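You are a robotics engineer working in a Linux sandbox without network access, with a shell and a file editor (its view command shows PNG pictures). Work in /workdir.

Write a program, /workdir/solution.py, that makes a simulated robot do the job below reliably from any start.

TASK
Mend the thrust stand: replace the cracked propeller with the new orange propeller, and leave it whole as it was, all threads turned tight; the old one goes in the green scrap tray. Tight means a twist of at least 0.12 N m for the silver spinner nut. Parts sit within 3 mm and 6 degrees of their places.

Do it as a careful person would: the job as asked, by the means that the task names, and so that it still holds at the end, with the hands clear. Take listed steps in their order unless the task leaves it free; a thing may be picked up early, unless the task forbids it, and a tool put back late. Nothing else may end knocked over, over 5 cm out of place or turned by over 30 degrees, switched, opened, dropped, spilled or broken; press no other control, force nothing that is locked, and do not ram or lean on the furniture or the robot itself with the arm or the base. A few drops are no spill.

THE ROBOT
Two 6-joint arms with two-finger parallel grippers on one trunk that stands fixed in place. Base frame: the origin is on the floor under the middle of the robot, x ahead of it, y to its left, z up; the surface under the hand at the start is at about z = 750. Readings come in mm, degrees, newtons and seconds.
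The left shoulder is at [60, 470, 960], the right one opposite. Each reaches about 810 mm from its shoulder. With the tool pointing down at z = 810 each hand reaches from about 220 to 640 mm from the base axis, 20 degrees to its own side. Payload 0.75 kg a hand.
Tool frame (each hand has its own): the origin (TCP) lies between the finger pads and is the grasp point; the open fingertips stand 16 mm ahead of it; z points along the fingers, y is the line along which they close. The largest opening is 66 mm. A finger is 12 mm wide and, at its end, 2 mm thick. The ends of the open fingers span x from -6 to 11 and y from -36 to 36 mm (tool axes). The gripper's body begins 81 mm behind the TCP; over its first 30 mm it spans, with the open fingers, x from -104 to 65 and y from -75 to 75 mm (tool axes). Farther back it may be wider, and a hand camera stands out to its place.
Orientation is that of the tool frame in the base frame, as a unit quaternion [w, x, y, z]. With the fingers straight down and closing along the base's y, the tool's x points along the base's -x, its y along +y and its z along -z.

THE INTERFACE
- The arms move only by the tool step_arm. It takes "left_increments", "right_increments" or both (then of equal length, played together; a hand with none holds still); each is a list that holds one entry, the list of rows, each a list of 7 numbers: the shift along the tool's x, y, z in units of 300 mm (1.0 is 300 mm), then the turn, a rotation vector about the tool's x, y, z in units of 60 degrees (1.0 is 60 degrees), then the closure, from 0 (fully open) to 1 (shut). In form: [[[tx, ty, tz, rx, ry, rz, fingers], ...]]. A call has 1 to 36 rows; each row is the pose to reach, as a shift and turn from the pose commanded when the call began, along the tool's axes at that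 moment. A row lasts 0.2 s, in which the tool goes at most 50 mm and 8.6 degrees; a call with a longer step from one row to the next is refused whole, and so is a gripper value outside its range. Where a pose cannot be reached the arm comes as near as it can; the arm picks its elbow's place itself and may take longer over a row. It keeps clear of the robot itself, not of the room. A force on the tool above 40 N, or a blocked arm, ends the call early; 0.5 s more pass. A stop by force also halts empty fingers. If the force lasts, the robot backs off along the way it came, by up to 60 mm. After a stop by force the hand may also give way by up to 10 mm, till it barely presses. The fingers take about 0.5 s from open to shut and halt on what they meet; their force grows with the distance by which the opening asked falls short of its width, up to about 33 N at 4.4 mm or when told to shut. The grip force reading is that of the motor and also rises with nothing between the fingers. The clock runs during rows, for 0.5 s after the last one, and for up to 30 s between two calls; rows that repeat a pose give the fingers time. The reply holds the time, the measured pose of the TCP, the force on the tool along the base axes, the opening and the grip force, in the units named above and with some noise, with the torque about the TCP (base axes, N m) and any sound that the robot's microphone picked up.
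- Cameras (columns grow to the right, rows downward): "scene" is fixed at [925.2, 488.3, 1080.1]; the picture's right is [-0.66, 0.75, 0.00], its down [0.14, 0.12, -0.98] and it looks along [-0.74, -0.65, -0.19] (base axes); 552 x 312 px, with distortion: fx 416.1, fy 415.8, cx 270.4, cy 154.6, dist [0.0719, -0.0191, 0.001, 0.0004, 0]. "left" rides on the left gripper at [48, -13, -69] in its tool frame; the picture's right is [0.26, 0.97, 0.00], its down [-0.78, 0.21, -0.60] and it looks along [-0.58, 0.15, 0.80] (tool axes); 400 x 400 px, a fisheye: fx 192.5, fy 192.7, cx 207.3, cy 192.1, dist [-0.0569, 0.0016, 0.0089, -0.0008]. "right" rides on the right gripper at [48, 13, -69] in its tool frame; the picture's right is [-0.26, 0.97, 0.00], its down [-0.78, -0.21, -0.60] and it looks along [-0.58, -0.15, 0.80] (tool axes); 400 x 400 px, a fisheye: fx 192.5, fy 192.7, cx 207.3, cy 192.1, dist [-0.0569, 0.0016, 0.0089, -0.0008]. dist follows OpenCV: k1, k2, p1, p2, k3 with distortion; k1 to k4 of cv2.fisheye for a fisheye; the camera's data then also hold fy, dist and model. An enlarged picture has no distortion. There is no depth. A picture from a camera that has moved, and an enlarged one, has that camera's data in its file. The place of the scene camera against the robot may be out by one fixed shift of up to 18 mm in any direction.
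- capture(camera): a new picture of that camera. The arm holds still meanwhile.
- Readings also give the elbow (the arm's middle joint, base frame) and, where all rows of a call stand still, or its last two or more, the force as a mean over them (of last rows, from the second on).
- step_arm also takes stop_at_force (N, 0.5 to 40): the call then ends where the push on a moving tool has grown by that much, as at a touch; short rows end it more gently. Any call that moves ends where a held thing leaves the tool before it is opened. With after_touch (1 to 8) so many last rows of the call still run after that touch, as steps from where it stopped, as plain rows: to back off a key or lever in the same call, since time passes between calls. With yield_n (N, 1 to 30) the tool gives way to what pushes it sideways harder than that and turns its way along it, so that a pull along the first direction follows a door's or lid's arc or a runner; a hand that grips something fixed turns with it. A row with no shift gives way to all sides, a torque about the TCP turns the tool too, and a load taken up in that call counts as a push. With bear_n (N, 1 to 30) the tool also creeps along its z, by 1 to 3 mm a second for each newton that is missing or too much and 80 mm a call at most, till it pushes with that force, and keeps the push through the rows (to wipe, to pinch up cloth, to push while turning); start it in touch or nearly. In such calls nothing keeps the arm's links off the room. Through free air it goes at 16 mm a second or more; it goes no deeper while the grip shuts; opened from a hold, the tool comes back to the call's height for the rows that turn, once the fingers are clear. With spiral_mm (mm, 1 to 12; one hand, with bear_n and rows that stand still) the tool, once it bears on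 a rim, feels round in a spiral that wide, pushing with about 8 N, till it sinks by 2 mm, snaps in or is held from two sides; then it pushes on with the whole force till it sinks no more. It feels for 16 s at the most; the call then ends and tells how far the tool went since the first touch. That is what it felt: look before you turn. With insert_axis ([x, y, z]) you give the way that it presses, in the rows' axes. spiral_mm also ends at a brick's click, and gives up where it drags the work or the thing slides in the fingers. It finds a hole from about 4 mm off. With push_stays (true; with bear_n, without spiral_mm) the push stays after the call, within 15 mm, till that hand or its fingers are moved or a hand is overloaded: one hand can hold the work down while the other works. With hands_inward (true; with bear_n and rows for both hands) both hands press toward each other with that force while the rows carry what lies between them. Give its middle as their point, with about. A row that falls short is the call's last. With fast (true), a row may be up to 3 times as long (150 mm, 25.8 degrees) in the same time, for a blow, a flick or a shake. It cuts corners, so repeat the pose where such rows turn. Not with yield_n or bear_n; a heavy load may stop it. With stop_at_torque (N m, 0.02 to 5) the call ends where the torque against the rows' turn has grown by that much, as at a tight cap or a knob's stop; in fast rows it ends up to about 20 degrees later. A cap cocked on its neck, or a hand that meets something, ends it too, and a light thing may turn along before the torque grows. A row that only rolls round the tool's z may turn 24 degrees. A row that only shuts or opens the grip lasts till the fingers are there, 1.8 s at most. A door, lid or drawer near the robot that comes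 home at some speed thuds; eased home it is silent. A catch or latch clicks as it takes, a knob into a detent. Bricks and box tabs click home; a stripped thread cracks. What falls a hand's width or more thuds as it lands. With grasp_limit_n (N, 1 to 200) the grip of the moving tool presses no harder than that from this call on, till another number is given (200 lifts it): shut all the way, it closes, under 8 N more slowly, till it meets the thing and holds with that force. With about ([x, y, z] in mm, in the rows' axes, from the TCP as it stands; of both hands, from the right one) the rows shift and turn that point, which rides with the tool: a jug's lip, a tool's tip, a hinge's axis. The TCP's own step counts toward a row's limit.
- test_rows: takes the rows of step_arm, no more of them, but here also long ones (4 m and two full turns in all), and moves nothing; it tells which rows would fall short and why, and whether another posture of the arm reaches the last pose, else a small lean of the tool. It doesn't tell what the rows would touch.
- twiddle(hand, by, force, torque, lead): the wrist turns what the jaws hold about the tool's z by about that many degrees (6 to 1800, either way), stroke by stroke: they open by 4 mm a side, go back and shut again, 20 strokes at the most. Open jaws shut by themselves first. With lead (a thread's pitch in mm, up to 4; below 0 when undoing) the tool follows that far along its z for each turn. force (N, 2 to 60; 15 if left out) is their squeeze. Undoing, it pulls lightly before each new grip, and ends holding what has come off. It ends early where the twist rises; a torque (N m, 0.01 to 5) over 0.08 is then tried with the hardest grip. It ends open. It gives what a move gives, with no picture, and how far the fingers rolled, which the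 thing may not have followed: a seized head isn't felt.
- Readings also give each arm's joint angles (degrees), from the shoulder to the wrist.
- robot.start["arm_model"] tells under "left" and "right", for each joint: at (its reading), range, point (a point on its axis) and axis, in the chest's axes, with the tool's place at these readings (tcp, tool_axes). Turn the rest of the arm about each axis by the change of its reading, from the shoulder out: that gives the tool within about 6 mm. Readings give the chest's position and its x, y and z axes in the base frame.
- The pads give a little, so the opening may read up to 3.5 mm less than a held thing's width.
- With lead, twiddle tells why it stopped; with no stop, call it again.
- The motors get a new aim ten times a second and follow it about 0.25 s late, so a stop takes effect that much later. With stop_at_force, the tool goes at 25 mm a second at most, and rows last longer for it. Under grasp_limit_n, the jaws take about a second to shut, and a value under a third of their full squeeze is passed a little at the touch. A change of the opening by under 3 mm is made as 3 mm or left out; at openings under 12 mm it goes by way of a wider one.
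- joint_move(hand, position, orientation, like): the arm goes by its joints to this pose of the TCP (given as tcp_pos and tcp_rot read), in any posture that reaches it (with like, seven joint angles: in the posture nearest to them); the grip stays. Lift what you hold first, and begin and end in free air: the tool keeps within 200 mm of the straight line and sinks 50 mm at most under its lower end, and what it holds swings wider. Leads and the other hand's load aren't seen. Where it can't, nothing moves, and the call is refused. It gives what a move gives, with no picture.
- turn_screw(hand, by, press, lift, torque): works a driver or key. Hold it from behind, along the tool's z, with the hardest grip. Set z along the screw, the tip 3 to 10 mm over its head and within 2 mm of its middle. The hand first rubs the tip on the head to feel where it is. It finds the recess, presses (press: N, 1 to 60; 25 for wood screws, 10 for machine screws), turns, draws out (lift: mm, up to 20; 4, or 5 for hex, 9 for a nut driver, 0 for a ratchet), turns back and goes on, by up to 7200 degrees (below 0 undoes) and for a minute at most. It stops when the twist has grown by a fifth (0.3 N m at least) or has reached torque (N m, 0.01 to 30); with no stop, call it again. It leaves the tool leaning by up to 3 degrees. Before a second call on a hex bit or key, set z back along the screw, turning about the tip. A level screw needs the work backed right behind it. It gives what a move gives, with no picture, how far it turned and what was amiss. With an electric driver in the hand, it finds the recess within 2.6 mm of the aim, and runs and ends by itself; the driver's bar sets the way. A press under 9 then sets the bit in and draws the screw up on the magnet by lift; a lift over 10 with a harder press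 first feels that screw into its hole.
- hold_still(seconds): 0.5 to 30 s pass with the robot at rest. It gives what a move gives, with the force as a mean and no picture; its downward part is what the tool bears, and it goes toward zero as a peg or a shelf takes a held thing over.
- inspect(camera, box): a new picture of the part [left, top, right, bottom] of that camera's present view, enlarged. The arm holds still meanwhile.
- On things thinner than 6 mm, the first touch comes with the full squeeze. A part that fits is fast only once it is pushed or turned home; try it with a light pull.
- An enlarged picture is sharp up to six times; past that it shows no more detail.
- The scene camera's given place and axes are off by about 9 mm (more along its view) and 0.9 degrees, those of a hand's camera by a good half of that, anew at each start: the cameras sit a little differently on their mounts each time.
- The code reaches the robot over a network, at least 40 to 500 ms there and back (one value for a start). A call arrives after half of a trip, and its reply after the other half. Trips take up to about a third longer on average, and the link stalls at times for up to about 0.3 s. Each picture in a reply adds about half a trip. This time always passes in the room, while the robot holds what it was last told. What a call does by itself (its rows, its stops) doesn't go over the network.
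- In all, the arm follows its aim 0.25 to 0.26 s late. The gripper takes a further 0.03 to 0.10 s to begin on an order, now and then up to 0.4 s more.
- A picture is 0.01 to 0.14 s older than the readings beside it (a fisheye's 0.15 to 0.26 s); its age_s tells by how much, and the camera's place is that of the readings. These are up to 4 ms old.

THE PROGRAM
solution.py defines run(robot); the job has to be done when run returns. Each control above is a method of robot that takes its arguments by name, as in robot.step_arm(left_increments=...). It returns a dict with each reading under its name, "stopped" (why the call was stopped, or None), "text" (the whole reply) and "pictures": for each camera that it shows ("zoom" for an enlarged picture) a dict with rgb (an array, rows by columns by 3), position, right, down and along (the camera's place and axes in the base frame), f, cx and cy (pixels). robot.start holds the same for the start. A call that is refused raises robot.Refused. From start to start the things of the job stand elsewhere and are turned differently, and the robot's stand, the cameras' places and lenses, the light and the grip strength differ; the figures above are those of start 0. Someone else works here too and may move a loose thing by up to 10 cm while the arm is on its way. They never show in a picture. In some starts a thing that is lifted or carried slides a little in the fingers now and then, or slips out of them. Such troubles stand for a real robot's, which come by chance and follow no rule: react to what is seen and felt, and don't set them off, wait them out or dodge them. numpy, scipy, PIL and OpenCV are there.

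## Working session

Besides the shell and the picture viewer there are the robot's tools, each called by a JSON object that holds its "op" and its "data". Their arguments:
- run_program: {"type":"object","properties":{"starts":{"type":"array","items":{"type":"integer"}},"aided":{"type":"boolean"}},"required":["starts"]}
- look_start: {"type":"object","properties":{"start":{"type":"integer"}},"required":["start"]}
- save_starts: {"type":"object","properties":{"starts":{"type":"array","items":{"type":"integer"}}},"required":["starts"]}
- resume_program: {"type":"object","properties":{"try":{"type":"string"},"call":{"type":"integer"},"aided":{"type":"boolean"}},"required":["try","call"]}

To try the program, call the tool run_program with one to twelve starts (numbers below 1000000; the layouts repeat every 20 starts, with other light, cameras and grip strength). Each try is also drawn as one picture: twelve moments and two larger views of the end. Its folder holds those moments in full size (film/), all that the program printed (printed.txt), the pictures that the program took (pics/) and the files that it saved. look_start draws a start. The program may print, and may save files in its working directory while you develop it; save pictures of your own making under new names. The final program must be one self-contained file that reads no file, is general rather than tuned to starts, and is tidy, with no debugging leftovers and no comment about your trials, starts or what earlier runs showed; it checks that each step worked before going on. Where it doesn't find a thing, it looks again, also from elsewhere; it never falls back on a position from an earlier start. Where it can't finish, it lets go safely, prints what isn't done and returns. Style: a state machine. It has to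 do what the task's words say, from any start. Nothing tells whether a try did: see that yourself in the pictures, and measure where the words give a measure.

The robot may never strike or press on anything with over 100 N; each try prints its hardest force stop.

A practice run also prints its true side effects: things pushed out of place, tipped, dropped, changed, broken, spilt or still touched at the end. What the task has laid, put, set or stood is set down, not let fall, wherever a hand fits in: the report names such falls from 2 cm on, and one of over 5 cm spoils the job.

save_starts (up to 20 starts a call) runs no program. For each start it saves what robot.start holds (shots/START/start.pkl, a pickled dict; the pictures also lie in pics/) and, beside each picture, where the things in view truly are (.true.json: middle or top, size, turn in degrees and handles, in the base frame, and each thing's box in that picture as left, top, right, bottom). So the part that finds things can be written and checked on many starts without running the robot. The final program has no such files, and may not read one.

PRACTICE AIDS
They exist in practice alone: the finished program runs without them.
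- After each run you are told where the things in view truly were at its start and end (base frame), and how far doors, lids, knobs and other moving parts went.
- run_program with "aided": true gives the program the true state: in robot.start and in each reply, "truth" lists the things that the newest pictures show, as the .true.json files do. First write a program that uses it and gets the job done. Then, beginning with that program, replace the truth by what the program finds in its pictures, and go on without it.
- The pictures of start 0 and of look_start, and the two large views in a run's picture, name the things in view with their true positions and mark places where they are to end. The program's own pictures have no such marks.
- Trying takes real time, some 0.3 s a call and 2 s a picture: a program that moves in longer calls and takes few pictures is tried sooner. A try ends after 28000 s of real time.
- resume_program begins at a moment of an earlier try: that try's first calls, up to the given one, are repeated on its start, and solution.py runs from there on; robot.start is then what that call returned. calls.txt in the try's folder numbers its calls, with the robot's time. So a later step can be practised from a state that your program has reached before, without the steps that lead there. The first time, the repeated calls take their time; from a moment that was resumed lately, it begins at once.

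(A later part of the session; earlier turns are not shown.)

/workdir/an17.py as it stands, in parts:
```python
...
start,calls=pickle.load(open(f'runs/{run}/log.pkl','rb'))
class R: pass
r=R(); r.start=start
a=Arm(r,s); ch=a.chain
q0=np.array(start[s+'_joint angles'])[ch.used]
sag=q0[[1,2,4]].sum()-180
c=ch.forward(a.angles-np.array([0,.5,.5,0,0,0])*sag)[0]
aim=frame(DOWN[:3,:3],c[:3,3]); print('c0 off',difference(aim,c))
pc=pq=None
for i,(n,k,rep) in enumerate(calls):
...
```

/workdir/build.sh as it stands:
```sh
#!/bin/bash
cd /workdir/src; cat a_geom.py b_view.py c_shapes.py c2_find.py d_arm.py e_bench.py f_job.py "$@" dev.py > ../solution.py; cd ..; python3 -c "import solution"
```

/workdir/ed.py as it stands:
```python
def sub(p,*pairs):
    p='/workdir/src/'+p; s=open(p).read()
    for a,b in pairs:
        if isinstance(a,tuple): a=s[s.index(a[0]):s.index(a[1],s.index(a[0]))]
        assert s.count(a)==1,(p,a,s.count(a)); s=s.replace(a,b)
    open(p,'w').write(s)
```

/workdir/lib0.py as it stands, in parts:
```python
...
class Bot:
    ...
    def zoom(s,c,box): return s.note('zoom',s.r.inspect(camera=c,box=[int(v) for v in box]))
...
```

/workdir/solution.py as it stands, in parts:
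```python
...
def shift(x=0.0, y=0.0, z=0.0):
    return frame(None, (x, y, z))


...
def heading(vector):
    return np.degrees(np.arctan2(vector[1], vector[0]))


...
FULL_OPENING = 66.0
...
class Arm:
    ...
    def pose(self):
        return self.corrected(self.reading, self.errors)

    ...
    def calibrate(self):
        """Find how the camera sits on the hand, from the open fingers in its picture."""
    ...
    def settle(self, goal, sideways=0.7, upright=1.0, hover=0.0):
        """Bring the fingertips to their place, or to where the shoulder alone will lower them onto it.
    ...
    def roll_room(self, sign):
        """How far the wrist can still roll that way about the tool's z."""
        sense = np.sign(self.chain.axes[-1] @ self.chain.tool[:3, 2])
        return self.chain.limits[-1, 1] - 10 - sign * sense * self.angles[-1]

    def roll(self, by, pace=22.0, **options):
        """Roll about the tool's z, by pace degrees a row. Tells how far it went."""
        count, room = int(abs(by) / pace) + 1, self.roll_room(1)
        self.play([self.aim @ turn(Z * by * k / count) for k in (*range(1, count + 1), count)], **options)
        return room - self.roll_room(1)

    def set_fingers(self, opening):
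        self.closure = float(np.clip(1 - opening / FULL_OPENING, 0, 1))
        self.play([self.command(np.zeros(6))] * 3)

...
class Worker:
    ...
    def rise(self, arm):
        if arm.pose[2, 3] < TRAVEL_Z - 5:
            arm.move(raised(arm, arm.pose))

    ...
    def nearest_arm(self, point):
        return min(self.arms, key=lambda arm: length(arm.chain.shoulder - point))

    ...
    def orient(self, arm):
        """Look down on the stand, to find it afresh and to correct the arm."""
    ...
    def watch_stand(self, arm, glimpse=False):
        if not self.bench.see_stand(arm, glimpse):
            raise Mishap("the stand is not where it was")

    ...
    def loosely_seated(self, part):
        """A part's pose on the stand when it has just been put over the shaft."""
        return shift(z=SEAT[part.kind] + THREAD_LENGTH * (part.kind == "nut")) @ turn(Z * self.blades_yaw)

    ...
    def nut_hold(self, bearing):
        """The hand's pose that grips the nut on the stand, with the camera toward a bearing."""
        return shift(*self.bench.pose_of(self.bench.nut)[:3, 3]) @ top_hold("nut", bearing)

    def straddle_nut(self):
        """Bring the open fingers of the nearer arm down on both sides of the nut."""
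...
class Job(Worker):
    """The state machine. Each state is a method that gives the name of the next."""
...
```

{"op": "run_program", "data": {"starts": [200,201,202,203,204,205,206,207,208,209]}}

```text
start 200: the program ran to its end; ended at 770 s after 533 calls; force stops 0; side effects: none; picture: runs/036_start200/film.png
truly, at the start (base frame, mm): new orange propeller middle [374.0, 177.0, 772.0], turned -27.0 degrees; blue thrust washer middle [425.0, 30.0, 848.0], turned -90.0 degrees; silver spinner nut middle [425.0, 30.0, 867.0], turned -90.0 degrees; cracked propeller middle [425.0, 30.0, 839.0], turned -90.0 degrees; green scrap tray top [427.0, -176.0, 754.0], turned -104.0 degrees; green scrap tray middle [427.0, -176.0, 761.0], turned -104.0 degrees; thrust stand middle [425.0, 30.0, 806.0], turned -90.0 degrees; propeller peg middle [374.0, 177.0, 763.0], turned -117.0 degrees; red propeller nut middle [686.0, -179.0, 947.0], turned -90.0 degrees; motor bell middle [686.0, -179.0, 925.0], turned to 0.0 degrees (shut 0.0, open 360.0); radio transmitter middle [417.0, 450.0, 771.0], turned -90.0 degrees; long-nose pliers middle [695.0, -205.0, 759.0], turned -85.0 degrees
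truly, at the end (base frame, mm): new orange propeller middle [424.0, 30.0, 839.0], turned -91.0 degrees; blue thrust washer middle [423.0, 31.0, 848.0], turned -96.0 degrees; silver spinner nut middle [424.0, 30.0, 867.0], turned 172.0 degrees; cracked propeller middle [430.0, -172.0, 758.0], turned 167.0 degrees; green scrap tray top [427.0, -176.0, 754.0], turned -104.0 degrees; propeller peg middle [374.0, 177.0, 763.0], turned -117.0 degrees; green scrap tray middle [427.0, -176.0, 761.0], turned -104.0 degrees; red propeller nut middle [686.0, -520.0, 947.0], turned -90.0 degrees; motor bell middle [686.0, -520.0, 925.0], turned to 0.0 degrees (shut 0.0, open 360.0); thrust stand middle [424.0, 30.0, 806.0], turned -91.0 degrees; spare radio receiver middle [670.0, -494.0, 763.0], turned -63.0 degrees; red propeller nut middle [686.0, -179.0, 947.0], turned -90.0 degrees; motor bell middle [686.0, -179.0, 925.0], turned to 0.0 degrees (shut 0.0, open 360.0)
truly, parts that move: motor bell turns from 0 (shut) to 360 (open) degrees: 0 at the start, 0 to 0 on the way, 0 at the end; roll stick turns from -25 (shut) to 25 (open) degrees: -0 at the start, -0 to -0 on the way, -0 at the end; transmitter power button slides from 0 (shut) to 2 (open) mm: -0 at the start, -0 to -0 on the way, -0 at the end; throttle stick turns from -25 (shut) to 25 (open) degrees: -25 at the start, -25 to -25 on the way, -25 at the end; motor bell turns from 0 (shut) to 360 (open) degrees: 0 at the start, 0 to 0 on the way, 0 at the end; motor bell turns from 0 (shut) to 360 (open) degrees: 0 at the start, 0 to 0 on the way, 0 at the end; pliers handle turns from 0 (shut) to 35 (open) degrees: -0 at the start, -0 to -0 on the way, -0 at the end; scale pan slides from -1 (shut) to 4 (open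) mm: 0.1 at the start, 0.1 to 0.1 on the way, 0.1 at the end

start 201: the program ran to its end; ended at 946 s after 554 calls; force stops 0; side effects: none; picture: runs/036_start201/film.png
truly, at the start (base frame, mm): new orange propeller middle [290.0, 220.0, 772.0], turned -30.0 degrees; blue thrust washer middle [325.0, 30.0, 848.0], turned -90.0 degrees; silver spinner nut middle [325.0, 30.0, 867.0], turned -90.0 degrees; cracked propeller middle [325.0, 30.0, 839.0], turned -90.0 degrees; green scrap tray top [402.0, -195.0, 754.0], turned -103.0 degrees; thrust stand middle [325.0, 30.0, 806.0], turned -90.0 degrees; green scrap tray middle [402.0, -195.0, 761.0], turned -103.0 degrees; red propeller nut middle [586.0, -179.0, 947.0], turned -90.0 degrees; propeller peg middle [290.0, 220.0, 763.0], turned -120.0 degrees; motor bell middle [586.0, -179.0, 925.0], turned to 0.0 degrees (shut 0.0, open 360.0); roll stick middle [295.0, 402.0, 816.0], turned to -0.0 degrees (shut -25.0, open 25.0); long-nose pliers middle [595.0, -205.0, 759.0], turned -85.0 degrees; pliers handle middle [612.0, -189.0, 759.0], turned to -0.0 degrees (shut 0.0, open 35.0); transmitter power button middle [295.0, 450.0, 792.0], slid to -0.0 (shut 0.0, open 2.0); radio transmitter middle [317.0, 450.0, 771.0], turned -90.0 degrees; blue spudger middle [652.0, -143.0, 757.0], turned -106.0 degrees
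truly, at the end (base frame, mm): new orange propeller middle [325.0, 30.0, 839.0], turned -90.0 degrees; blue thrust washer middle [325.0, 30.0, 848.0], turned -50.0 degrees; silver spinner nut middle [325.0, 30.0, 867.0], turned 140.0 degrees; cracked propeller middle [401.0, -195.0, 758.0], turned 168.0 degrees; green scrap tray top [402.0, -195.0, 754.0], turned -103.0 degrees; radio transmitter middle [317.0, 450.0, 771.0], turned -90.0 degrees; propeller peg middle [292.0, 218.0, 763.0], turned -121.0 degrees; green scrap tray middle [402.0, -195.0, 761.0], turned -103.0 degrees; red propeller nut middle [586.0, -520.0, 947.0], turned -90.0 degrees; motor bell middle [586.0, -520.0, 925.0], turned to 0.0 degrees (shut 0.0, open 360.0); spare radio receiver middle [570.0, -494.0, 763.0], turned -63.0 degrees; red propeller nut middle [586.0, -179.0, 947.0], turned -90.0 degrees; motor bell middle [586.0, -179.0, 925.0], turned to 0.0 degrees (shut 0.0, open 360.0); thrust stand middle [325.0, 30.0, 806.0], turned -90.0 degrees; long-nose pliers middle [595.0, -205.0, 759.0], turned -85.0 degrees; red battery lead middle [667.0, -337.0, 785.0]
truly, parts that move: motor bell turns from 0 (shut) to 360 (open) degrees: 0 at the start, 0 to 0 on the way, 0 at the end; roll stick turns from -25 (shut) to 25 (open) degrees: -0 at the start, -0 to -0 on the way, -0 at the end; pliers handle turns from 0 (shut) to 35 (open) degrees: -0 at the start, -0 to -0 on the way, -0 at the end; transmitter power button slides from 0 (shut) to 2 (open) mm: -0 at the start, -0 to -0 on the way, -0 at the end; motor bell turns from 0 (shut) to 360 (open) degrees: 0 at the start, 0 to 0 on the way, 0 at the end; motor bell turns from 0 (shut) to 360 (open) degrees: 0 at the start, 0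 to 0 on the way, 0 at the end; scale pan slides from -1 (shut) to 4 (open) mm: 0.1 at the start, 0.1 to 0.1 on the way, 0.1 at the end; tare button slides from 0 (shut) to 2 (open) mm: -0 at the start, -0 to -0 on the way, -0 at the end

start 202: the program ran to its end; ended at 783 s after 536 calls; force stops 0; side effects: none; picture: runs/036_start202/film.png
truly, at the start (base frame, mm): new orange propeller middle [357.0, 156.0, 772.0], turned 25.0 degrees; blue thrust washer middle [325.0, -20.0, 848.0], turned -90.0 degrees; silver spinner nut middle [325.0, -20.0, 867.0], turned -90.0 degrees; cracked propeller middle [325.0, -20.0, 839.0], turned -90.0 degrees; green scrap tray top [363.0, -198.0, 754.0], turned -117.0 degrees; propeller peg middle [357.0, 156.0, 763.0], turned -65.0 degrees; roll stick middle [295.0, 352.0, 816.0], turned to -0.0 degrees (shut -25.0, open 25.0); thrust stand middle [325.0, -20.0, 806.0], turned -90.0 degrees; transmitter power button middle [295.0, 400.0, 792.0], slid to -0.0 (shut 0.0, open 2.0); green scrap tray middle [363.0, -198.0, 761.0], turned -117.0 degrees; radio transmitter middle [318.0, 400.0, 771.0], turned -90.0 degrees; throttle stick middle [283.0, 448.0, 813.0], turned to -25.0 degrees (shut -25.0, open 25.0); red propeller nut middle [586.0, -230.0, 947.0], turned -90.0 degrees; motor bell middle [586.0, -230.0, 925.0], turned to 0.0 degrees (shut 0.0, open 360.0); arming switch middle [350.0, 468.0, 806.0], turned to -25.0 degrees (shut -25.0, open 25.0); tare button middle [482.0, 425.0, 772.0], slid to -0.0 (shut 0.0, open 2.0)
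truly, at the end (base frame, mm): new orange propeller middle [325.0, -21.0, 839.0], turned -90.0 degrees; blue thrust washer middle [325.0, -21.0, 848.0], turned -111.0 degrees; silver spinner nut middle [325.0, -21.0, 867.0], turned 142.0 degrees; cracked propeller middle [362.0, -197.0, 758.0], turned 153.0 degrees; green scrap tray top [363.0, -198.0, 754.0], turned -117.0 degrees; roll stick middle [295.0, 352.0, 816.0], turned to -0.0 degrees (shut -25.0, open 25.0); radio transmitter middle [318.0, 400.0, 771.0], turned -90.0 degrees; green scrap tray middle [363.0, -198.0, 761.0], turned -117.0 degrees; propeller peg middle [357.0, 157.0, 763.0], turned -65.0 degrees; red propeller nut middle [586.0, -230.0, 947.0], turned -90.0 degrees; motor bell middle [586.0, -230.0, 925.0], turned to 0.0 degrees (shut 0.0, open 360.0); bench scale middle [550.0, 470.0, 761.0], turned -90.0 degrees; scale pan middle [574.0, 470.0, 778.0], slid to 0.1 (shut -1.0, open 4.0); red propeller nut middle [586.0, -570.0, 947.0], turned -90.0 degrees; motor bell middle [586.0, -570.0, 925.0], turned to 0.0 degrees (shut 0.0, open 360.0); spare radio receiver middle [570.0, -544.0, 763.0], turned -63.0 degrees
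truly, parts that move: roll stick turns from -25 (shut) to 25 (open) degrees: -0 at the start, -0 to -0 on the way, -0 at the end; transmitter power button slides from 0 (shut) to 2 (open) mm: -0 at the start, -0 to -0 on the way, -0 at the end; throttle stick turns from -25 (shut) to 25 (open) degrees: -25 at the start, -25 to -25 on the way, -25 at the end; motor bell turns from 0 (shut) to 360 (open) degrees: 0 at the start, 0 to 0 on the way, 0 at the end; arming switch turns from -25 (shut) to 25 (open) degrees: -25 at the start, -25 to -25 on the way, -25 at the end; tare button slides from 0 (shut) to 2 (open) mm: -0 at the start, -0 to -0 on the way, -0 at the end; motor bell turns from 0 (shut) to 360 (open) degrees: 0 at the start, 0 to 0 on the way, 0 at the end; motor bell turns from 0 (shut) to 360 (open) degrees: 0 at the start, 0 to 0 on the way, 0 at the end

start 203: the program ran to its end; ended at 719 s after 516 calls; force stops 0; side effects: none; picture: runs/036_start203/film.png
truly, at the start (base frame, mm): new orange propeller middle [422.0, 169.0, 772.0], turned 10.0 degrees; blue thrust washer middle [325.0, 30.0, 848.0], turned -90.0 degrees; silver spinner nut middle [325.0, 30.0, 867.0], turned -90.0 degrees; cracked propeller middle [325.0, 30.0, 839.0], turned -90.0 degrees; green scrap tray top [368.0, -148.0, 754.0], turned -88.0 degrees; thrust stand middle [325.0, 30.0, 806.0], turned -90.0 degrees; green scrap tray middle [368.0, -148.0, 761.0], turned -88.0 degrees; red propeller nut middle [586.0, -180.0, 947.0], turned -90.0 degrees; motor bell middle [586.0, -180.0, 925.0], turned to 0.0 degrees (shut 0.0, open 360.0); propeller peg middle [422.0, 169.0, 763.0], turned -80.0 degrees; roll stick middle [295.0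, 402.0, 816.0], turned to -0.0 degrees (shut -25.0, open 25.0); transmitter power button middle [295.0, 450.0, 792.0], slid to -0.0 (shut 0.0, open 2.0); long-nose pliers middle [595.0, -205.0, 759.0], turned -85.0 degrees
truly, at the end (base frame, mm): new orange propeller middle [325.0, 30.0, 839.0], turned -89.0 degrees; blue thrust washer middle [325.0, 31.0, 848.0], turned -89.0 degrees; silver spinner nut middle [325.0, 30.0, 867.0], turned 112.0 degrees; cracked propeller middle [366.0, -150.0, 758.0], turned -179.0 degrees; green scrap tray top [368.0, -148.0, 754.0], turned -88.0 degrees; roll stick middle [295.0, 402.0, 816.0], turned to -0.0 degrees (shut -25.0, open 25.0); transmitter power button middle [295.0, 450.0, 792.0], slid to -0.0 (shut 0.0, open 2.0); radio transmitter middle [318.0, 450.0, 771.0], turned -90.0 degrees; red propeller nut middle [586.0, -520.0, 947.0], turned -90.0 degrees; propeller peg middle [422.0, 168.0, 763.0], turned -80.0 degrees; motor bell middle [586.0, -520.0, 925.0], turned to 0.0 degrees (shut 0.0, open 360.0); green scrap tray middle [368.0, -148.0, 761.0], turned -88.0 degrees; red propeller nut middle [586.0, -180.0, 947.0], turned -90.0 degrees; spare radio receiver middle [570.0, -494.0, 763.0], turned -63.0 degrees; motor bell middle [586.0, -180.0, 925.0], turned to 0.0 degrees (shut 0.0, open 360.0); thrust stand middle [325.0, 30.0, 806.0], turned -90.0 degrees
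truly, parts that move: motor bell turns from 0 (shut) to 360 (open) degrees: 0 at the start, 0 to 0 on the way, 0 at the end; roll stick turns from -25 (shut) to 25 (open) degrees: -0 at the start, -0 to -0 on the way, -0 at the end; transmitter power button slides from 0 (shut) to 2 (open) mm: -0 at the start, -0 to -0 on the way, -0 at the end; throttle stick turns from -25 (shut) to 25 (open) degrees: -25 at the start, -25 to -25 on the way, -25 at the end; tare button slides from 0 (shut) to 2 (open) mm: -0 at the start, -0 to -0 on the way, -0 at the end; pliers handle turns from 0 (shut) to 35 (open) degrees: -0 at the start, -0 to -0 on the way, -0 at the end; scale pan slides from -1 (shut) to 4 (open) mm: 0.1 at the start, 0.1 to 0.1 on the way, 0.1 at the end; motor bell turns from 0 (shut) to 360 (open) degrees: 0 at the start, 0 to 0 on the way, 0 at the end

start 204: the program ran to its end; ended at 817 s after 560 calls; force stops 0; side effects: none; picture: runs/036_start204/film.png
truly, at the start (base frame, mm): new orange propeller middle [322.0, 193.0, 772.0], turned 8.0 degrees; blue thrust washer middle [425.0, 30.0, 848.0], turned -90.0 degrees; silver spinner nut middle [425.0, 30.0, 867.0], turned -90.0 degrees; cracked propeller middle [425.0, 30.0, 839.0], turned -90.0 degrees; green scrap tray top [509.0, -139.0, 754.0], turned -90.0 degrees; propeller peg middle [322.0, 193.0, 763.0], turned -82.0 degrees; thrust stand middle [425.0, 30.0, 806.0], turned -90.0 degrees; roll stick middle [395.0, 402.0, 816.0], turned to -0.0 degrees (shut -25.0, open 25.0); transmitter power button middle [395.0, 450.0, 792.0], slid to -0.0 (shut 0.0, open 2.0); radio transmitter middle [417.0, 450.0, 771.0], turned -90.0 degrees; throttle stick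 middle [383.0, 498.0, 813.0], turned to -25.0 degrees (shut -25.0, open 25.0); green scrap tray middle [509.0, -139.0, 761.0], turned -90.0 degrees; arming switch middle [450.0, 519.0, 806.0], turned to -25.0 degrees (shut -25.0, open 25.0); red propeller nut middle [686.0, -179.0, 947.0], turned -90.0 degrees; motor bell middle [686.0, -179.0, 925.0], turned to 0.0 degrees (shut 0.0, open 360.0)
truly, at the end (base frame, mm): new orange propeller middle [425.0, 30.0, 839.0], turned -90.0 degrees; blue thrust washer middle [425.0, 30.0, 848.0], turned -90.0 degrees; silver spinner nut middle [425.0, 30.0, 867.0], turned 142.0 degrees; cracked propeller middle [508.0, -135.0, 758.0], turned 180.0 degrees; green scrap tray top [509.0, -140.0, 754.0], turned -90.0 degrees; roll stick middle [395.0, 402.0, 816.0], turned to -0.0 degrees (shut -25.0, open 25.0); transmitter power button middle [395.0, 450.0, 792.0], slid to -0.0 (shut 0.0, open 2.0); radio transmitter middle [417.0, 450.0, 771.0], turned -90.0 degrees; propeller peg middle [322.0, 195.0, 763.0], turned -82.0 degrees; green scrap tray middle [509.0, -140.0, 761.0], turned -90.0 degrees; red propeller nut middle [686.0, -520.0, 947.0], turned -90.0 degrees; motor bell middle [686.0, -520.0, 925.0], turned to 0.0 degrees (shut 0.0, open 360.0); thrust stand middle [425.0, 30.0, 806.0], turned -90.0 degrees; spare radio receiver middle [670.0, -494.0, 763.0], turned -63.0 degrees; red propeller nut middle [686.0, -179.0, 947.0], turned -90.0 degrees; motor bell middle [686.0, -179.0, 925.0], turned to 0.0 degrees (shut 0.0, open 360.0)
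truly, parts that move: roll stick turns from -25 (shut) to 25 (open) degrees: -0 at the start, -0 to -0 on the way, -0 at the end; transmitter power button slides from 0 (shut) to 2 (open) mm: -0 at the start, -0 to -0 on the way, -0 at the end; throttle stick turns from -25 (shut) to 25 (open) degrees: -25 at the start, -25 to -25 on the way, -25 at the end; arming switch turns from -25 (shut) to 25 (open) degrees: -25 at the start, -25 to -25 on the way, -25 at the end; motor bell turns from 0 (shut) to 360 (open) degrees: 0 at the start, 0 to 0 on the way, 0 at the end; scale power button slides from 0 (shut) to 2 (open) mm: -0 at the start, -0 to -0 on the way, -0 at the end; motor bell turns from 0 (shut) to 360 (open) degrees: 0 at the start, 0 to 0 on the way, 0 at the end; motor bell turns from 0 (shut) to 360 (open) degrees: 0 at the start, 0 to 0 on the way, 0 at the end

start 205: the program ran to its end; ended at 851 s after 539 calls; force stops 0; side effects: none; picture: runs/036_start205/film.png
truly, at the start (base frame, mm): new orange propeller middle [421.0, 149.0, 772.0], turned -7.0 degrees; blue thrust washer middle [375.0, -20.0, 848.0], turned -90.0 degrees; silver spinner nut middle [375.0, -20.0, 867.0], turned -90.0 degrees; cracked propeller middle [375.0, -20.0, 839.0], turned -90.0 degrees; green scrap tray top [373.0, -212.0, 754.0], turned -93.0 degrees; red propeller nut middle [636.0, -230.0, 947.0], turned -90.0 degrees; motor bell middle [636.0, -230.0, 925.0], turned to 0.0 degrees (shut 0.0, open 360.0); green scrap tray middle [373.0, -212.0, 761.0], turned -93.0 degrees; propeller peg middle [421.0, 149.0, 763.0], turned -97.0 degrees; thrust stand middle [375.0, -20.0, 806.0], turned -90.0 degrees; roll stick middle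 [345.0, 352.0, 816.0], turned to -0.0 degrees (shut -25.0, open 25.0); long-nose pliers middle [645.0, -255.0, 759.0], turned -85.0 degrees; transmitter power button middle [345.0, 400.0, 792.0], slid to -0.0 (shut 0.0, open 2.0); pliers handle middle [662.0, -239.0, 759.0], turned to -0.0 degrees (shut 0.0, open 35.0); radio transmitter middle [368.0, 400.0, 771.0], turned -90.0 degrees; throttle stick middle [333.0, 448.0, 813.0], turned to -25.0 degrees (shut -25.0, open 25.0)
truly, at the end (base frame, mm): new orange propeller middle [375.0, -21.0, 839.0], turned -90.0 degrees; blue thrust washer middle [375.0, -21.0, 848.0], turned -74.0 degrees; silver spinner nut middle [375.0, -20.0, 867.0], turned 122.0 degrees; cracked propeller middle [374.0, -210.0, 758.0], turned 180.0 degrees; green scrap tray top [373.0, -212.0, 754.0], turned -93.0 degrees; throttle stick middle [333.0, 448.0, 813.0], turned to -25.0 degrees (shut -25.0, open 25.0); radio transmitter middle [368.0, 400.0, 771.0], turned -90.0 degrees; green scrap tray middle [373.0, -212.0, 761.0], turned -93.0 degrees; propeller peg middle [422.0, 149.0, 763.0], turned -97.0 degrees; red propeller nut middle [636.0, -230.0, 947.0], turned -90.0 degrees; motor bell middle [636.0, -230.0, 925.0], turned to 0.0 degrees (shut 0.0, open 360.0); bench scale middle [600.0, 470.0, 761.0], turned -90.0 degrees; red propeller nut middle [636.0, -570.0, 947.0], turned -90.0 degrees; motor bell middle [636.0, -570.0, 925.0], turned to 0.0 degrees (shut 0.0, open 360.0); scale pan middle [624.0, 470.0, 778.0], slid to 0.1 (shut -1.0, open 4.0); spare radio receiver middle [620.0, -544.0, 763.0], turned -63.0 degrees
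truly, parts that move: motor bell turns from 0 (shut) to 360 (open) degrees: 0 at the start, 0 to 0 on the way, 0 at the end; roll stick turns from -25 (shut) to 25 (open) degrees: -0 at the start, -0 to -0 on the way, -0 at the end; transmitter power button slides from 0 (shut) to 2 (open) mm: -0 at the start, -0 to -0 on the way, -0 at the end; pliers handle turns from 0 (shut) to 35 (open) degrees: -0 at the start, -0 to -0 on the way, -0 at the end; throttle stick turns from -25 (shut) to 25 (open) degrees: -25 at the start, -25 to -25 on the way, -25 at the end; motor bell turns from 0 (shut) to 360 (open) degrees: 0 at the start, 0 to 0 on the way, 0 at the end; motor bell turns from 0 (shut) to 360 (open) degrees: 0 at the start, 0 to 0 on the way, 0 at the end; scale pan slides from -1 (shut) to 4 (open) mm: 0.1 at the start, 0.1 to 0.1 on the way, 0.1 at the end

start 206: the program ran to its end; ended at 766 s after 524 calls; force stops 0; side effects: none; picture: runs/036_start206/film.png
truly, at the start (base frame, mm): new orange propeller middle [380.0, 261.0, 772.0], turned -14.0 degrees; blue thrust washer middle [325.0, 80.0, 848.0], turned -90.0 degrees; silver spinner nut middle [325.0, 80.0, 867.0], turned -90.0 degrees; cracked propeller middle [325.0, 80.0, 839.0], turned -90.0 degrees; green scrap tray top [341.0, -158.0, 754.0], turned -66.0 degrees; red propeller nut middle [586.0, -129.0, 947.0], turned -90.0 degrees; motor bell middle [586.0, -129.0, 925.0], turned to 0.0 degrees (shut 0.0, open 360.0); propeller peg middle [380.0, 261.0, 763.0], turned -104.0 degrees; green scrap tray middle [341.0, -158.0, 761.0], turned -66.0 degrees; roll stick middle [295.0, 452.0, 816.0], turned to -0.0 degrees (shut -25.0, open 25.0); thrust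 stand middle [325.0, 80.0, 806.0], turned -90.0 degrees; transmitter power button middle [295.0, 500.0, 792.0], slid to -0.0 (shut 0.0, open 2.0); tare button middle [482.0, 525.0, 772.0], slid to -0.0 (shut 0.0, open 2.0); radio transmitter middle [317.0, 500.0, 771.0], turned -90.0 degrees; arming switch middle [350.0, 569.0, 806.0], turned to -25.0 degrees (shut -25.0, open 25.0); throttle stick middle [283.0, 548.0, 813.0], turned to -25.0 degrees (shut -25.0, open 25.0)
truly, at the end (base frame, mm): new orange propeller middle [325.0, 80.0, 839.0], turned -89.0 degrees; blue thrust washer middle [325.0, 80.0, 848.0], turned -90.0 degrees; silver spinner nut middle [325.0, 80.0, 867.0], turned 155.0 degrees; cracked propeller middle [340.0, -156.0, 758.0], turned -157.0 degrees; green scrap tray top [341.0, -158.0, 754.0], turned -66.0 degrees; roll stick middle [295.0, 452.0, 816.0], turned to -0.0 degrees (shut -25.0, open 25.0); transmitter power button middle [295.0, 500.0, 792.0], slid to -0.0 (shut 0.0, open 2.0); throttle stick middle [283.0, 548.0, 813.0], turned to -25.0 degrees (shut -25.0, open 25.0); radio transmitter middle [317.0, 500.0, 771.0], turned -90.0 degrees; propeller peg middle [379.0, 262.0, 763.0], turned -104.0 degrees; arming switch middle [350.0, 569.0, 806.0], turned to -25.0 degrees (shut -25.0, open 25.0); red propeller nut middle [586.0, -470.0, 947.0], turned -90.0 degrees; motor bell middle [586.0, -470.0, 925.0], turned to 0.0 degrees (shut 0.0, open 360.0); tare button middle [482.0, 525.0, 772.0], slid to -0.0 (shut 0.0, open 2.0); green scrap tray middle [341.0, -158.0, 761.0], turned -66.0 degrees; spare radio receiver middle [570.0, -444.0, 763.0], turned -63.0 degrees
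truly, parts that move: motor bell turns from 0 (shut) to 360 (open) degrees: 0 at the start, 0 to 0 on the way, 0 at the end; roll stick turns from -25 (shut) to 25 (open) degrees: -0 at the start, -0 to -0 on the way, -0 at the end; transmitter power button slides from 0 (shut) to 2 (open) mm: -0 at the start, -0 to -0 on the way, -0 at the end; tare button slides from 0 (shut) to 2 (open) mm: -0 at the start, -0 to -0 on the way, -0 at the end; arming switch turns from -25 (shut) to 25 (open) degrees: -25 at the start, -25 to -25 on the way, -25 at the end; throttle stick turns from -25 (shut) to 25 (open) degrees: -25 at the start, -25 to -25 on the way, -25 at the end; motor bell turns from 0 (shut) to 360 (open) degrees: 0 at the start, 0 to 0 on the way, 0 at the end; motor bell turns from 0 (shut) to 360 (open) degrees: 0 at the start, 0 to 0 on the way, 0 at the end

start 207: the program ran to its end; ended at 660 s after 491 calls; force stops 0; side effects: none; picture: runs/036_start207/film.png
truly, at the start (base frame, mm): new orange propeller middle [327.0, 175.0, 772.0], turned 24.0 degrees; blue thrust washer middle [325.0, 30.0, 848.0], turned -90.0 degrees; silver spinner nut middle [325.0, 30.0, 867.0], turned -90.0 degrees; cracked propeller middle [325.0, 30.0, 839.0], turned -90.0 degrees; green scrap tray top [346.0, -191.0, 754.0], turned -89.0 degrees; propeller peg middle [327.0, 175.0, 763.0], turned -66.0 degrees; green scrap tray middle [346.0, -191.0, 761.0], turned -89.0 degrees; red propeller nut middle [586.0, -180.0, 947.0], turned -90.0 degrees; thrust stand middle [325.0, 30.0, 806.0], turned -90.0 degrees; motor bell middle [586.0, -180.0, 925.0], turned to 0.0 degrees (shut 0.0, open 360.0); roll stick middle [295.0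, 402.0, 816.0], turned to -0.0 degrees (shut -25.0, open 25.0); transmitter power button middle [295.0, 450.0, 792.0], slid to -0.0 (shut 0.0, open 2.0); radio transmitter middle [318.0, 450.0, 771.0], turned -90.0 degrees; long-nose pliers middle [595.0, -205.0, 759.0], turned -85.0 degrees; throttle stick middle [283.0, 498.0, 813.0], turned to -25.0 degrees (shut -25.0, open 25.0); pliers handle middle [612.0, -189.0, 759.0], turned to -0.0 degrees (shut 0.0, open 35.0)
truly, at the end (base frame, mm): new orange propeller middle [325.0, 30.0, 839.0], turned -90.0 degrees; blue thrust washer middle [325.0, 30.0, 848.0], turned -67.0 degrees; silver spinner nut middle [325.0, 30.0, 867.0], turned 171.0 degrees; cracked propeller middle [344.0, -192.0, 758.0], turned -180.0 degrees; green scrap tray top [346.0, -190.0, 754.0], turned -89.0 degrees; roll stick middle [295.0, 402.0, 816.0], turned to -0.0 degrees (shut -25.0, open 25.0); throttle stick middle [283.0, 498.0, 813.0], turned to -25.0 degrees (shut -25.0, open 25.0); radio transmitter middle [318.0, 450.0, 771.0], turned -90.0 degrees; arming switch middle [350.0, 518.0, 806.0], turned to -25.0 degrees (shut -25.0, open 25.0); tare button middle [482.0, 475.0, 772.0], slid to -0.0 (shut 0.0, open 2.0); green scrap tray middle [346.0, -190.0, 761.0], turned -89.0 degrees; propeller peg middle [329.0, 174.0, 763.0], turned -66.0 degrees; red propeller nut middle [586.0, -520.0, 947.0], turned -90.0 degrees; motor bell middle [586.0, -520.0, 925.0], turned to 0.0 degrees (shut 0.0, open 360.0); red propeller nut middle [586.0, -180.0, 947.0], turned -90.0 degrees; motor bell middle [586.0, -180.0, 925.0], turned to 0.0 degrees (shut 0.0, open 360.0)
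truly, parts that move: motor bell turns from 0 (shut) to 360 (open) degrees: 0 at the start, 0 to 0 on the way, 0 at the end; roll stick turns from -25 (shut) to 25 (open) degrees: -0 at the start, -0 to -0 on the way, -0 at the end; transmitter power button slides from 0 (shut) to 2 (open) mm: -0 at the start, -0 to -0 on the way, -0 at the end; throttle stick turns from -25 (shut) to 25 (open) degrees: -25 at the start, -25 to -25 on the way, -25 at the end; pliers handle turns from 0 (shut) to 35 (open) degrees: -0 at the start, -0 to -0 on the way, -0 at the end; motor bell turns from 0 (shut) to 360 (open) degrees: 0 at the start, 0 to 0 on the way, 0 at the end; motor bell turns from 0 (shut) to 360 (open) degrees: 0 at the start, 0 to 0 on the way, 0 at the end; arming switch turns from -25 (shut) to 25 (open) degrees: -25 at the start, -25 to -25 on the way, -25 at the end

start 208: the program ran to its end; ended at 762 s after 531 calls; force stops 0; side effects: none; picture: runs/036_start208/film.png
truly, at the start (base frame, mm): new orange propeller middle [414.0, 138.0, 772.0], turned -10.0 degrees; blue thrust washer middle [325.0, -20.0, 848.0], turned -90.0 degrees; silver spinner nut middle [325.0, -20.0, 867.0], turned -90.0 degrees; cracked propeller middle [325.0, -20.0, 839.0], turned -90.0 degrees; green scrap tray top [384.0, -242.0, 754.0], turned -106.0 degrees; red propeller nut middle [586.0, -230.0, 947.0], turned -90.0 degrees; motor bell middle [586.0, -230.0, 925.0], turned to 0.0 degrees (shut 0.0, open 360.0); green scrap tray middle [384.0, -242.0, 761.0], turned -106.0 degrees; propeller peg middle [414.0, 138.0, 763.0], turned -100.0 degrees; thrust stand middle [325.0, -20.0, 806.0], turned -90.0 degrees; long-nose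 pliers middle [595.0, -255.0, 759.0], turned -85.0 degrees; roll stick middle [295.0, 352.0, 816.0], turned to -0.0 degrees (shut -25.0, open 25.0); pliers handle middle [612.0, -239.0, 759.0], turned to -0.0 degrees (shut 0.0, open 35.0); blue spudger middle [652.0, -193.0, 757.0], turned -106.0 degrees; transmitter power button middle [295.0, 400.0, 792.0], slid to -0.0 (shut 0.0, open 2.0); flight battery's amber socket middle [662.0, -340.0, 766.0], turned -28.0 degrees
truly, at the end (base frame, mm): new orange propeller middle [325.0, -20.0, 839.0], turned -89.0 degrees; blue thrust washer middle [325.0, -20.0, 848.0], turned -90.0 degrees; silver spinner nut middle [325.0, -20.0, 867.0], turned 159.0 degrees; cracked propeller middle [382.0, -242.0, 758.0], turned 166.0 degrees; green scrap tray top [384.0, -242.0, 754.0], turned -106.0 degrees; roll stick middle [295.0, 352.0, 816.0], turned to -0.0 degrees (shut -25.0, open 25.0); transmitter power button middle [295.0, 400.0, 792.0], slid to -0.0 (shut 0.0, open 2.0); radio transmitter middle [318.0, 400.0, 771.0], turned -90.0 degrees; green scrap tray middle [384.0, -242.0, 761.0], turned -106.0 degrees; red propeller nut middle [586.0, -230.0, 947.0], turned -90.0 degrees; motor bell middle [586.0, -230.0, 925.0], turned to 0.0 degrees (shut 0.0, open 360.0); propeller peg middle [413.0, 138.0, 763.0], turned -100.0 degrees; spare radio receiver middle [570.0, -544.0, 763.0], turned -63.0 degrees; long-nose pliers middle [595.0, -255.0, 759.0], turned -85.0 degrees; pliers handle middle [612.0, -239.0, 759.0], turned to -0.0 degrees (shut 0.0, open 35.0); five-wire signal lead middle [557.0, -606.0, 757.0], turned -90.0 degrees
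truly, parts that move: motor bell turns from 0 (shut) to 360 (open) degrees: 0 at the start, 0 to 0 on the way, 0 at the end; roll stick turns from -25 (shut) to 25 (open) degrees: -0 at the start, -0 to -0 on the way, -0 at the end; pliers handle turns from 0 (shut) to 35 (open) degrees: -0 at the start, -0 to -0 on the way, -0 at the end; transmitter power button slides from 0 (shut) to 2 (open) mm: -0 at the start, -0 to -0 on the way, -0 at the end; throttle stick turns from -25 (shut) to 25 (open) degrees: -25 at the start, -25 to -25 on the way, -25 at the end; arming switch turns from -25 (shut) to 25 (open) degrees: -25 at the start, -25 to -25 on the way, -25 at the end; scale pan slides from -1 (shut) to 4 (open) mm: 0.1 at the start, 0.1 to 0.1 on the way, 0.1 at the end; tare button slides from 0 (shut) to 2 (open) mm: -0 at the start, -0 to -0 on the way, -0 at the end

start 209: the program ran to its end; ended at 885 s after 590 calls; force stops 0; side effects: none; picture: runs/036_start209/film.png
truly, at the start (base frame, mm): new orange propeller middle [389.0, 109.0, 772.0], turned 17.0 degrees; blue thrust washer middle [375.0, -20.0, 848.0], turned -90.0 degrees; silver spinner nut middle [375.0, -20.0, 867.0], turned -90.0 degrees; cracked propeller middle [375.0, -20.0, 839.0], turned -90.0 degrees; green scrap tray top [454.0, -200.0, 754.0], turned -114.0 degrees; propeller peg middle [389.0, 109.0, 763.0], turned -73.0 degrees; thrust stand middle [375.0, -20.0, 806.0], turned -90.0 degrees; red propeller nut middle [636.0, -229.0, 947.0], turned -90.0 degrees; green scrap tray middle [454.0, -200.0, 761.0], turned -114.0 degrees; motor bell middle [636.0, -229.0, 925.0], turned to 0.0 degrees (shut 0.0, open 360.0); roll stick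 middle [345.0, 352.0, 816.0], turned to -0.0 degrees (shut -25.0, open 25.0); transmitter power button middle [345.0, 400.0, 792.0], slid to -0.0 (shut 0.0, open 2.0); radio transmitter middle [367.0, 400.0, 771.0], turned -90.0 degrees; long-nose pliers middle [645.0, -255.0, 759.0], turned -85.0 degrees; throttle stick middle [333.0, 448.0, 813.0], turned to -25.0 degrees (shut -25.0, open 25.0); pliers handle middle [662.0, -239.0, 759.0], turned to -0.0 degrees (shut 0.0, open 35.0)
truly, at the end (base frame, mm): new orange propeller middle [375.0, -20.0, 839.0], turned -90.0 degrees; blue thrust washer middle [375.0, -21.0, 848.0], turned -90.0 degrees; silver spinner nut middle [375.0, -20.0, 867.0], turned -179.0 degrees; cracked propeller middle [451.0, -200.0, 758.0], turned 157.0 degrees; green scrap tray top [454.0, -200.0, 754.0], turned -114.0 degrees; roll stick middle [345.0, 352.0, 816.0], turned to -0.0 degrees (shut -25.0, open 25.0); radio transmitter middle [367.0, 400.0, 771.0], turned -90.0 degrees; green scrap tray middle [454.0, -200.0, 761.0], turned -114.0 degrees; propeller peg middle [387.0, 110.0, 763.0], turned -73.0 degrees; red propeller nut middle [636.0, -229.0, 947.0], turned -90.0 degrees; motor bell middle [636.0, -229.0, 925.0], turned to 0.0 degrees (shut 0.0, open 360.0); red propeller nut middle [636.0, -570.0, 947.0], turned -90.0 degrees; motor bell middle [636.0, -570.0, 925.0], turned to 0.0 degrees (shut 0.0, open 360.0); spare radio receiver middle [620.0, -544.0, 763.0], turned -63.0 degrees; thrust stand middle [375.0, -20.0, 806.0], turned -90.0 degrees; long-nose pliers middle [645.0, -255.0, 759.0], turned -85.0 degrees
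truly, parts that move: motor bell turns from 0 (shut) to 360 (open) degrees: 0 at the start, 0 to 0 on the way, 0 at the end; roll stick turns from -25 (shut) to 25 (open) degrees: -0 at the start, -0 to -0 on the way, -0 at the end; transmitter power button slides from 0 (shut) to 2 (open) mm: -0 at the start, -0 to -0 on the way, -0 at the end; throttle stick turns from -25 (shut) to 25 (open) degrees: -25 at the start, -25 to -25 on the way, -25 at the end; pliers handle turns from 0 (shut) to 35 (open) degrees: -0 at the start, -0 to -0 on the way, -0 at the end; motor bell turns from 0 (shut) to 360 (open) degrees: 0 at the start, 0 to 0 on the way, 0 at the end; motor bell turns from 0 (shut) to 360 (open) degrees: 0 at the start, 0 to 0 on the way, 0 at the end; arming switch turns from -25 (shut) to 25 (open) degrees: -25 at the start, -25 to -25 on the way, -25 at the end
unscrew: the stand is not where it was
```

```bash
cd /workdir; ls runs/036_start209; head -3 runs/036_start209/calls.txt | cut -c1-400; wc -l runs/036_start209/calls.txt; cat runs/036_start*/printed.txt
```

```text
calls.txt
film
film.png
pics
printed.txt
solution.py
1 1.2 s step_arm
2 1.4 s inspect
3 2.9 s step_arm
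590 runs/036_start209/calls.txt
unscrew: the stand is not where it was
```

View /workdir/runs/036_start209/film.png

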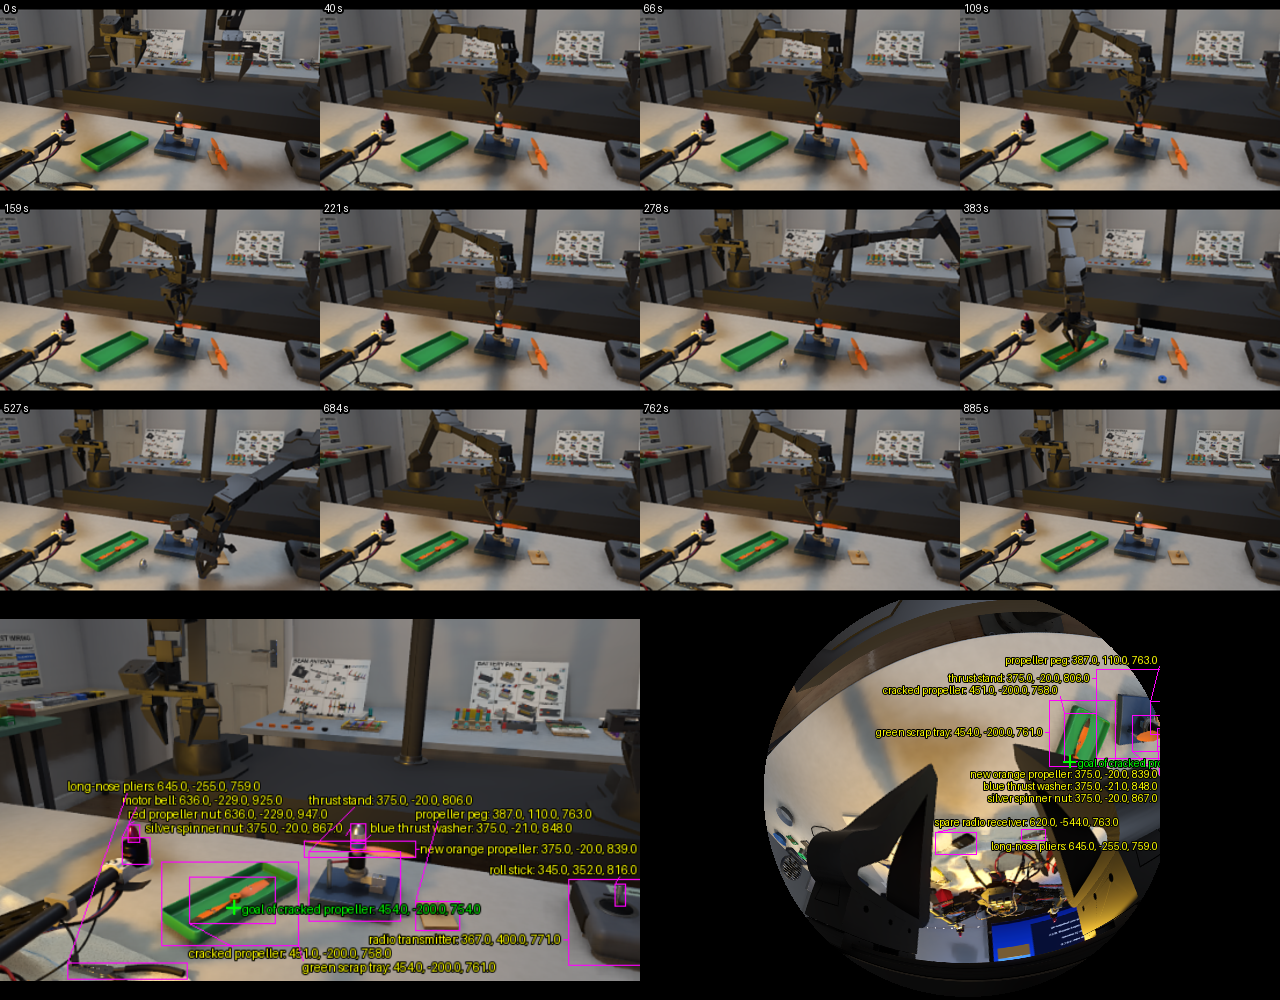

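```bash
cd /workdir; cp solution.py tmp/solution_final_036.py; md5sum solution.py runs/036_start200/solution.py
cat > src/x9.py <<'E'


# dev: measure the twist that undoes the finished nut
def run(robot):
    w=Job(robot); b=w.bench
    for arm in w.arms:
        arm.set_fingers(FULL_OPENING); print('calibrated',arm.calibrate())
    t={x['name']:x for x in robot.start.get('truth') or [] if 'centre' in x}
    b.stand=shift(*_AT,750); b.far=_AT[0]+200; w.blades_yaw=90; b.old.pose=w.loosely_seated(b.old)
    arm=w.nearest_arm(b.stand[:3,3]); w.orient(arm); arm=w.straddle_nut()
    arm.roll(arm.roll_room(1)); r=[]
    for _ in range(8): arm.roll(-2); r.append(arm.torque)
    fr=np.mean(r[3:]); w.watch_stand(arm); arm.settle(w.nut_hold(heading(arm.pose[:3,0]))); arm.set_fingers(0)
    out=[]; a=0
    for _ in range(22):
        a+=arm.roll(-2); out.append('%.0f:%.2f'%(a,arm.torque-fr))
    print('friction %.2f; undo twist'%fr,*out); arm.set_fingers(44); w.rise(arm)
E
cat > probe.sh <<'E'
#!/bin/bash
cd /workdir; echo "_AT=($1,$2)" > src/x9b.py; ./build.sh x9.py x9b.py
E
chmod +x probe.sh; ./probe.sh 375 -20
awk '{print $1,$2,$4}' runs/036_start209/calls.txt | awk 'p=="inspect" && $3=="inspect" && $1<160 {print} {p=$3}'; for s in 200 203 207; do wc -l runs/036_start$s/calls.txt; done
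```

```text
21116c1de5bd237f7cf0b1d125b9eb85  solution.py
21116c1de5bd237f7cf0b1d125b9eb85  runs/036_start200/solution.py
18 21.1 inspect
24 30.0 inspect
29 38.2 inspect
53 73.6 inspect
62 88.8 inspect
67 97.5 inspect
533 runs/036_start200/calls.txt
516 runs/036_start203/calls.txt
491 runs/036_start207/calls.txt
```

{"op": "resume_program", "data": {"try": "036_start209", "call": 590, "aided": true}}

```text
start 209: the program ran to its end; ended at 885 s after 0 calls; force stops 0; side effects: none; picture: runs/037_start209/film.png
truly, at the start (base frame, mm): new orange propeller middle [389.0, 109.0, 772.0], turned 17.0 degrees; blue thrust washer middle [375.0, -20.0, 848.0], turned -90.0 degrees; silver spinner nut middle [375.0, -20.0, 867.0], turned -90.0 degrees; cracked propeller middle [375.0, -20.0, 839.0], turned -90.0 degrees; green scrap tray top [454.0, -200.0, 754.0], turned -114.0 degrees; propeller peg middle [389.0, 109.0, 763.0], turned -73.0 degrees; thrust stand middle [375.0, -20.0, 806.0], turned -90.0 degrees; red propeller nut middle [636.0, -229.0, 947.0], turned -90.0 degrees; green scrap tray middle [454.0, -200.0, 761.0], turned -114.0 degrees; motor bell middle [636.0, -229.0, 925.0], turned to 0.0 degrees (shut 0.0, open 360.0); roll stick middle [345.0, 352.0, 816.0], turned to -0.0 degrees (shut -25.0, open 25.0); transmitter power button middle [345.0, 400.0, 792.0], slid to -0.0 (shut 0.0, open 2.0); radio transmitter middle [367.0, 400.0, 771.0], turned -90.0 degrees; long-nose pliers middle [645.0, -255.0, 759.0], turned -85.0 degrees; throttle stick middle [333.0, 448.0, 813.0], turned to -25.0 degrees (shut -25.0, open 25.0); pliers handle middle [662.0, -239.0, 759.0], turned to -0.0 degrees (shut 0.0, open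 35.0)
truly, at the end (base frame, mm): new orange propeller middle [375.0, -20.0, 839.0], turned -90.0 degrees; blue thrust washer middle [375.0, -21.0, 848.0], turned -90.0 degrees; silver spinner nut middle [375.0, -20.0, 867.0], turned -179.0 degrees; cracked propeller middle [451.0, -200.0, 758.0], turned 157.0 degrees; green scrap tray top [454.0, -200.0, 754.0], turned -114.0 degrees; roll stick middle [345.0, 352.0, 816.0], turned to -0.0 degrees (shut -25.0, open 25.0); throttle stick middle [333.0, 448.0, 813.0], turned to -25.0 degrees (shut -25.0, open 25.0); transmitter power button middle [345.0, 400.0, 792.0], slid to -0.0 (shut 0.0, open 2.0); radio transmitter middle [367.0, 400.0, 771.0], turned -90.0 degrees; arming switch middle [400.0, 469.0, 806.0], turned to -25.0 degrees (shut -25.0, open 25.0); green scrap tray middle [454.0, -200.0, 761.0], turned -114.0 degrees; propeller peg middle [387.0, 110.0, 763.0], turned -73.0 degrees; red propeller nut middle [636.0, -229.0, 947.0], turned -90.0 degrees; motor bell middle [636.0, -229.0, 925.0], turned to 0.0 degrees (shut 0.0, open 360.0); bench scale middle [600.0, 470.0, 761.0], turned -90.0 degrees; scale pan middle [624.0, 470.0, 778.0], slid to 0.1 (shut -1.0, open 4.0)
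truly, parts that move: motor bell turns from 0 (shut) to 360 (open) degrees: 0 at the start, 0 to 0 on the way, 0 at the end; roll stick turns from -25 (shut) to 25 (open) degrees: -0 at the start, -0 to -0 on the way, -0 at the end; transmitter power button slides from 0 (shut) to 2 (open) mm: -0 at the start, -0 to -0 on the way, -0 at the end; throttle stick turns from -25 (shut) to 25 (open) degrees: -25 at the start, -25 to -25 on the way, -25 at the end; pliers handle turns from 0 (shut) to 35 (open) degrees: -0 at the start, -0 to -0 on the way, -0 at the end; motor bell turns from 0 (shut) to 360 (open) degrees: 0 at the start, 0 to 0 on the way, 0 at the end; motor bell turns from 0 (shut) to 360 (open) degrees: 0 at the start, 0 to 0 on the way, 0 at the end; arming switch turns from -25 (shut) to 25 (open) degrees: -25 at the start, -25 to -25 on the way, -25 at the end
rm(robot, side) for side in ("left", "right")]
                 ~~~^^^^^^^^^^^^^
  File "solution.py", line 744, in __init__
    self.mount = inverse(self.reading) @ View(robot.start["pictures"][side]).pose
                                              ~~~~~~~~~~~~~~~~~~~~~~~^^^^^^
KeyError: 'left'
```

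```bash
cd /workdir; python3 - <<'E'
from ed import sub
sub('x9.py',('    w=Job(robot); b=w.bench\n','''    class R:
        Refused=robot.Refused
        def __getattr__(s,n): return getattr(robot,n)
    rb=R(); st=dict(robot.start); st['pictures']={k:robot.capture(camera=k)['pictures'][k] for k in ('left','right')}
    if 'arm_model' not in st: print('no model',list(st))
    rb.start=st
    w=Job(rb); b=w.bench
'''))
E
./probe.sh 375 -20; python3 - <<'E'
from tools import *
import os
fs=sorted(glob.glob('runs/036_start209/pics/*zoom.png'),key=lambda f:int(os.path.basename(f).split('_')[0]))
print([os.path.basename(f) for f in fs[:24]])
E
sed -n 40,80p runs/036_start209/calls.txt | awk '{printf "%s:%s ",$1,$4}'
```

```text
['002_zoom.png', '004_zoom.png', '020_zoom.png', '021_zoom.png', '027_zoom.png', '028_zoom.png', '033_zoom.png', '034_zoom.png', '049_zoom.png', '058_zoom.png', '063_zoom.png', '064_zoom.png', '074_zoom.png', '075_zoom.png', '080_zoom.png', '081_zoom.png', '084_zoom.png', '089_zoom.png', '098_zoom.png', '106_zoom.png', '115_zoom.png', '124_zoom.png', '138_zoom.png', '155_zoom.png']
40:capture 41:inspect 42:capture 43:step_arm 44:step_arm 45:step_arm 46:step_arm 47:step_arm 48:inspect 49:step_arm 50:step_arm 51:step_arm 52:inspect 53:inspect 54:step_arm 55:step_arm 56:step_arm 57:step_arm 58:step_arm 59:step_arm 60:capture 61:inspect 62:inspect 63:step_arm 64:step_arm 65:capture 66:inspect 67:inspect 68:step_arm 69:step_arm 70:inspect 71:step_arm 72:step_arm 73:step_arm 74:inspect 75:step_arm 76:step_arm 77:step_arm 78:step_arm 79:step_arm 80:step_arm 
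```

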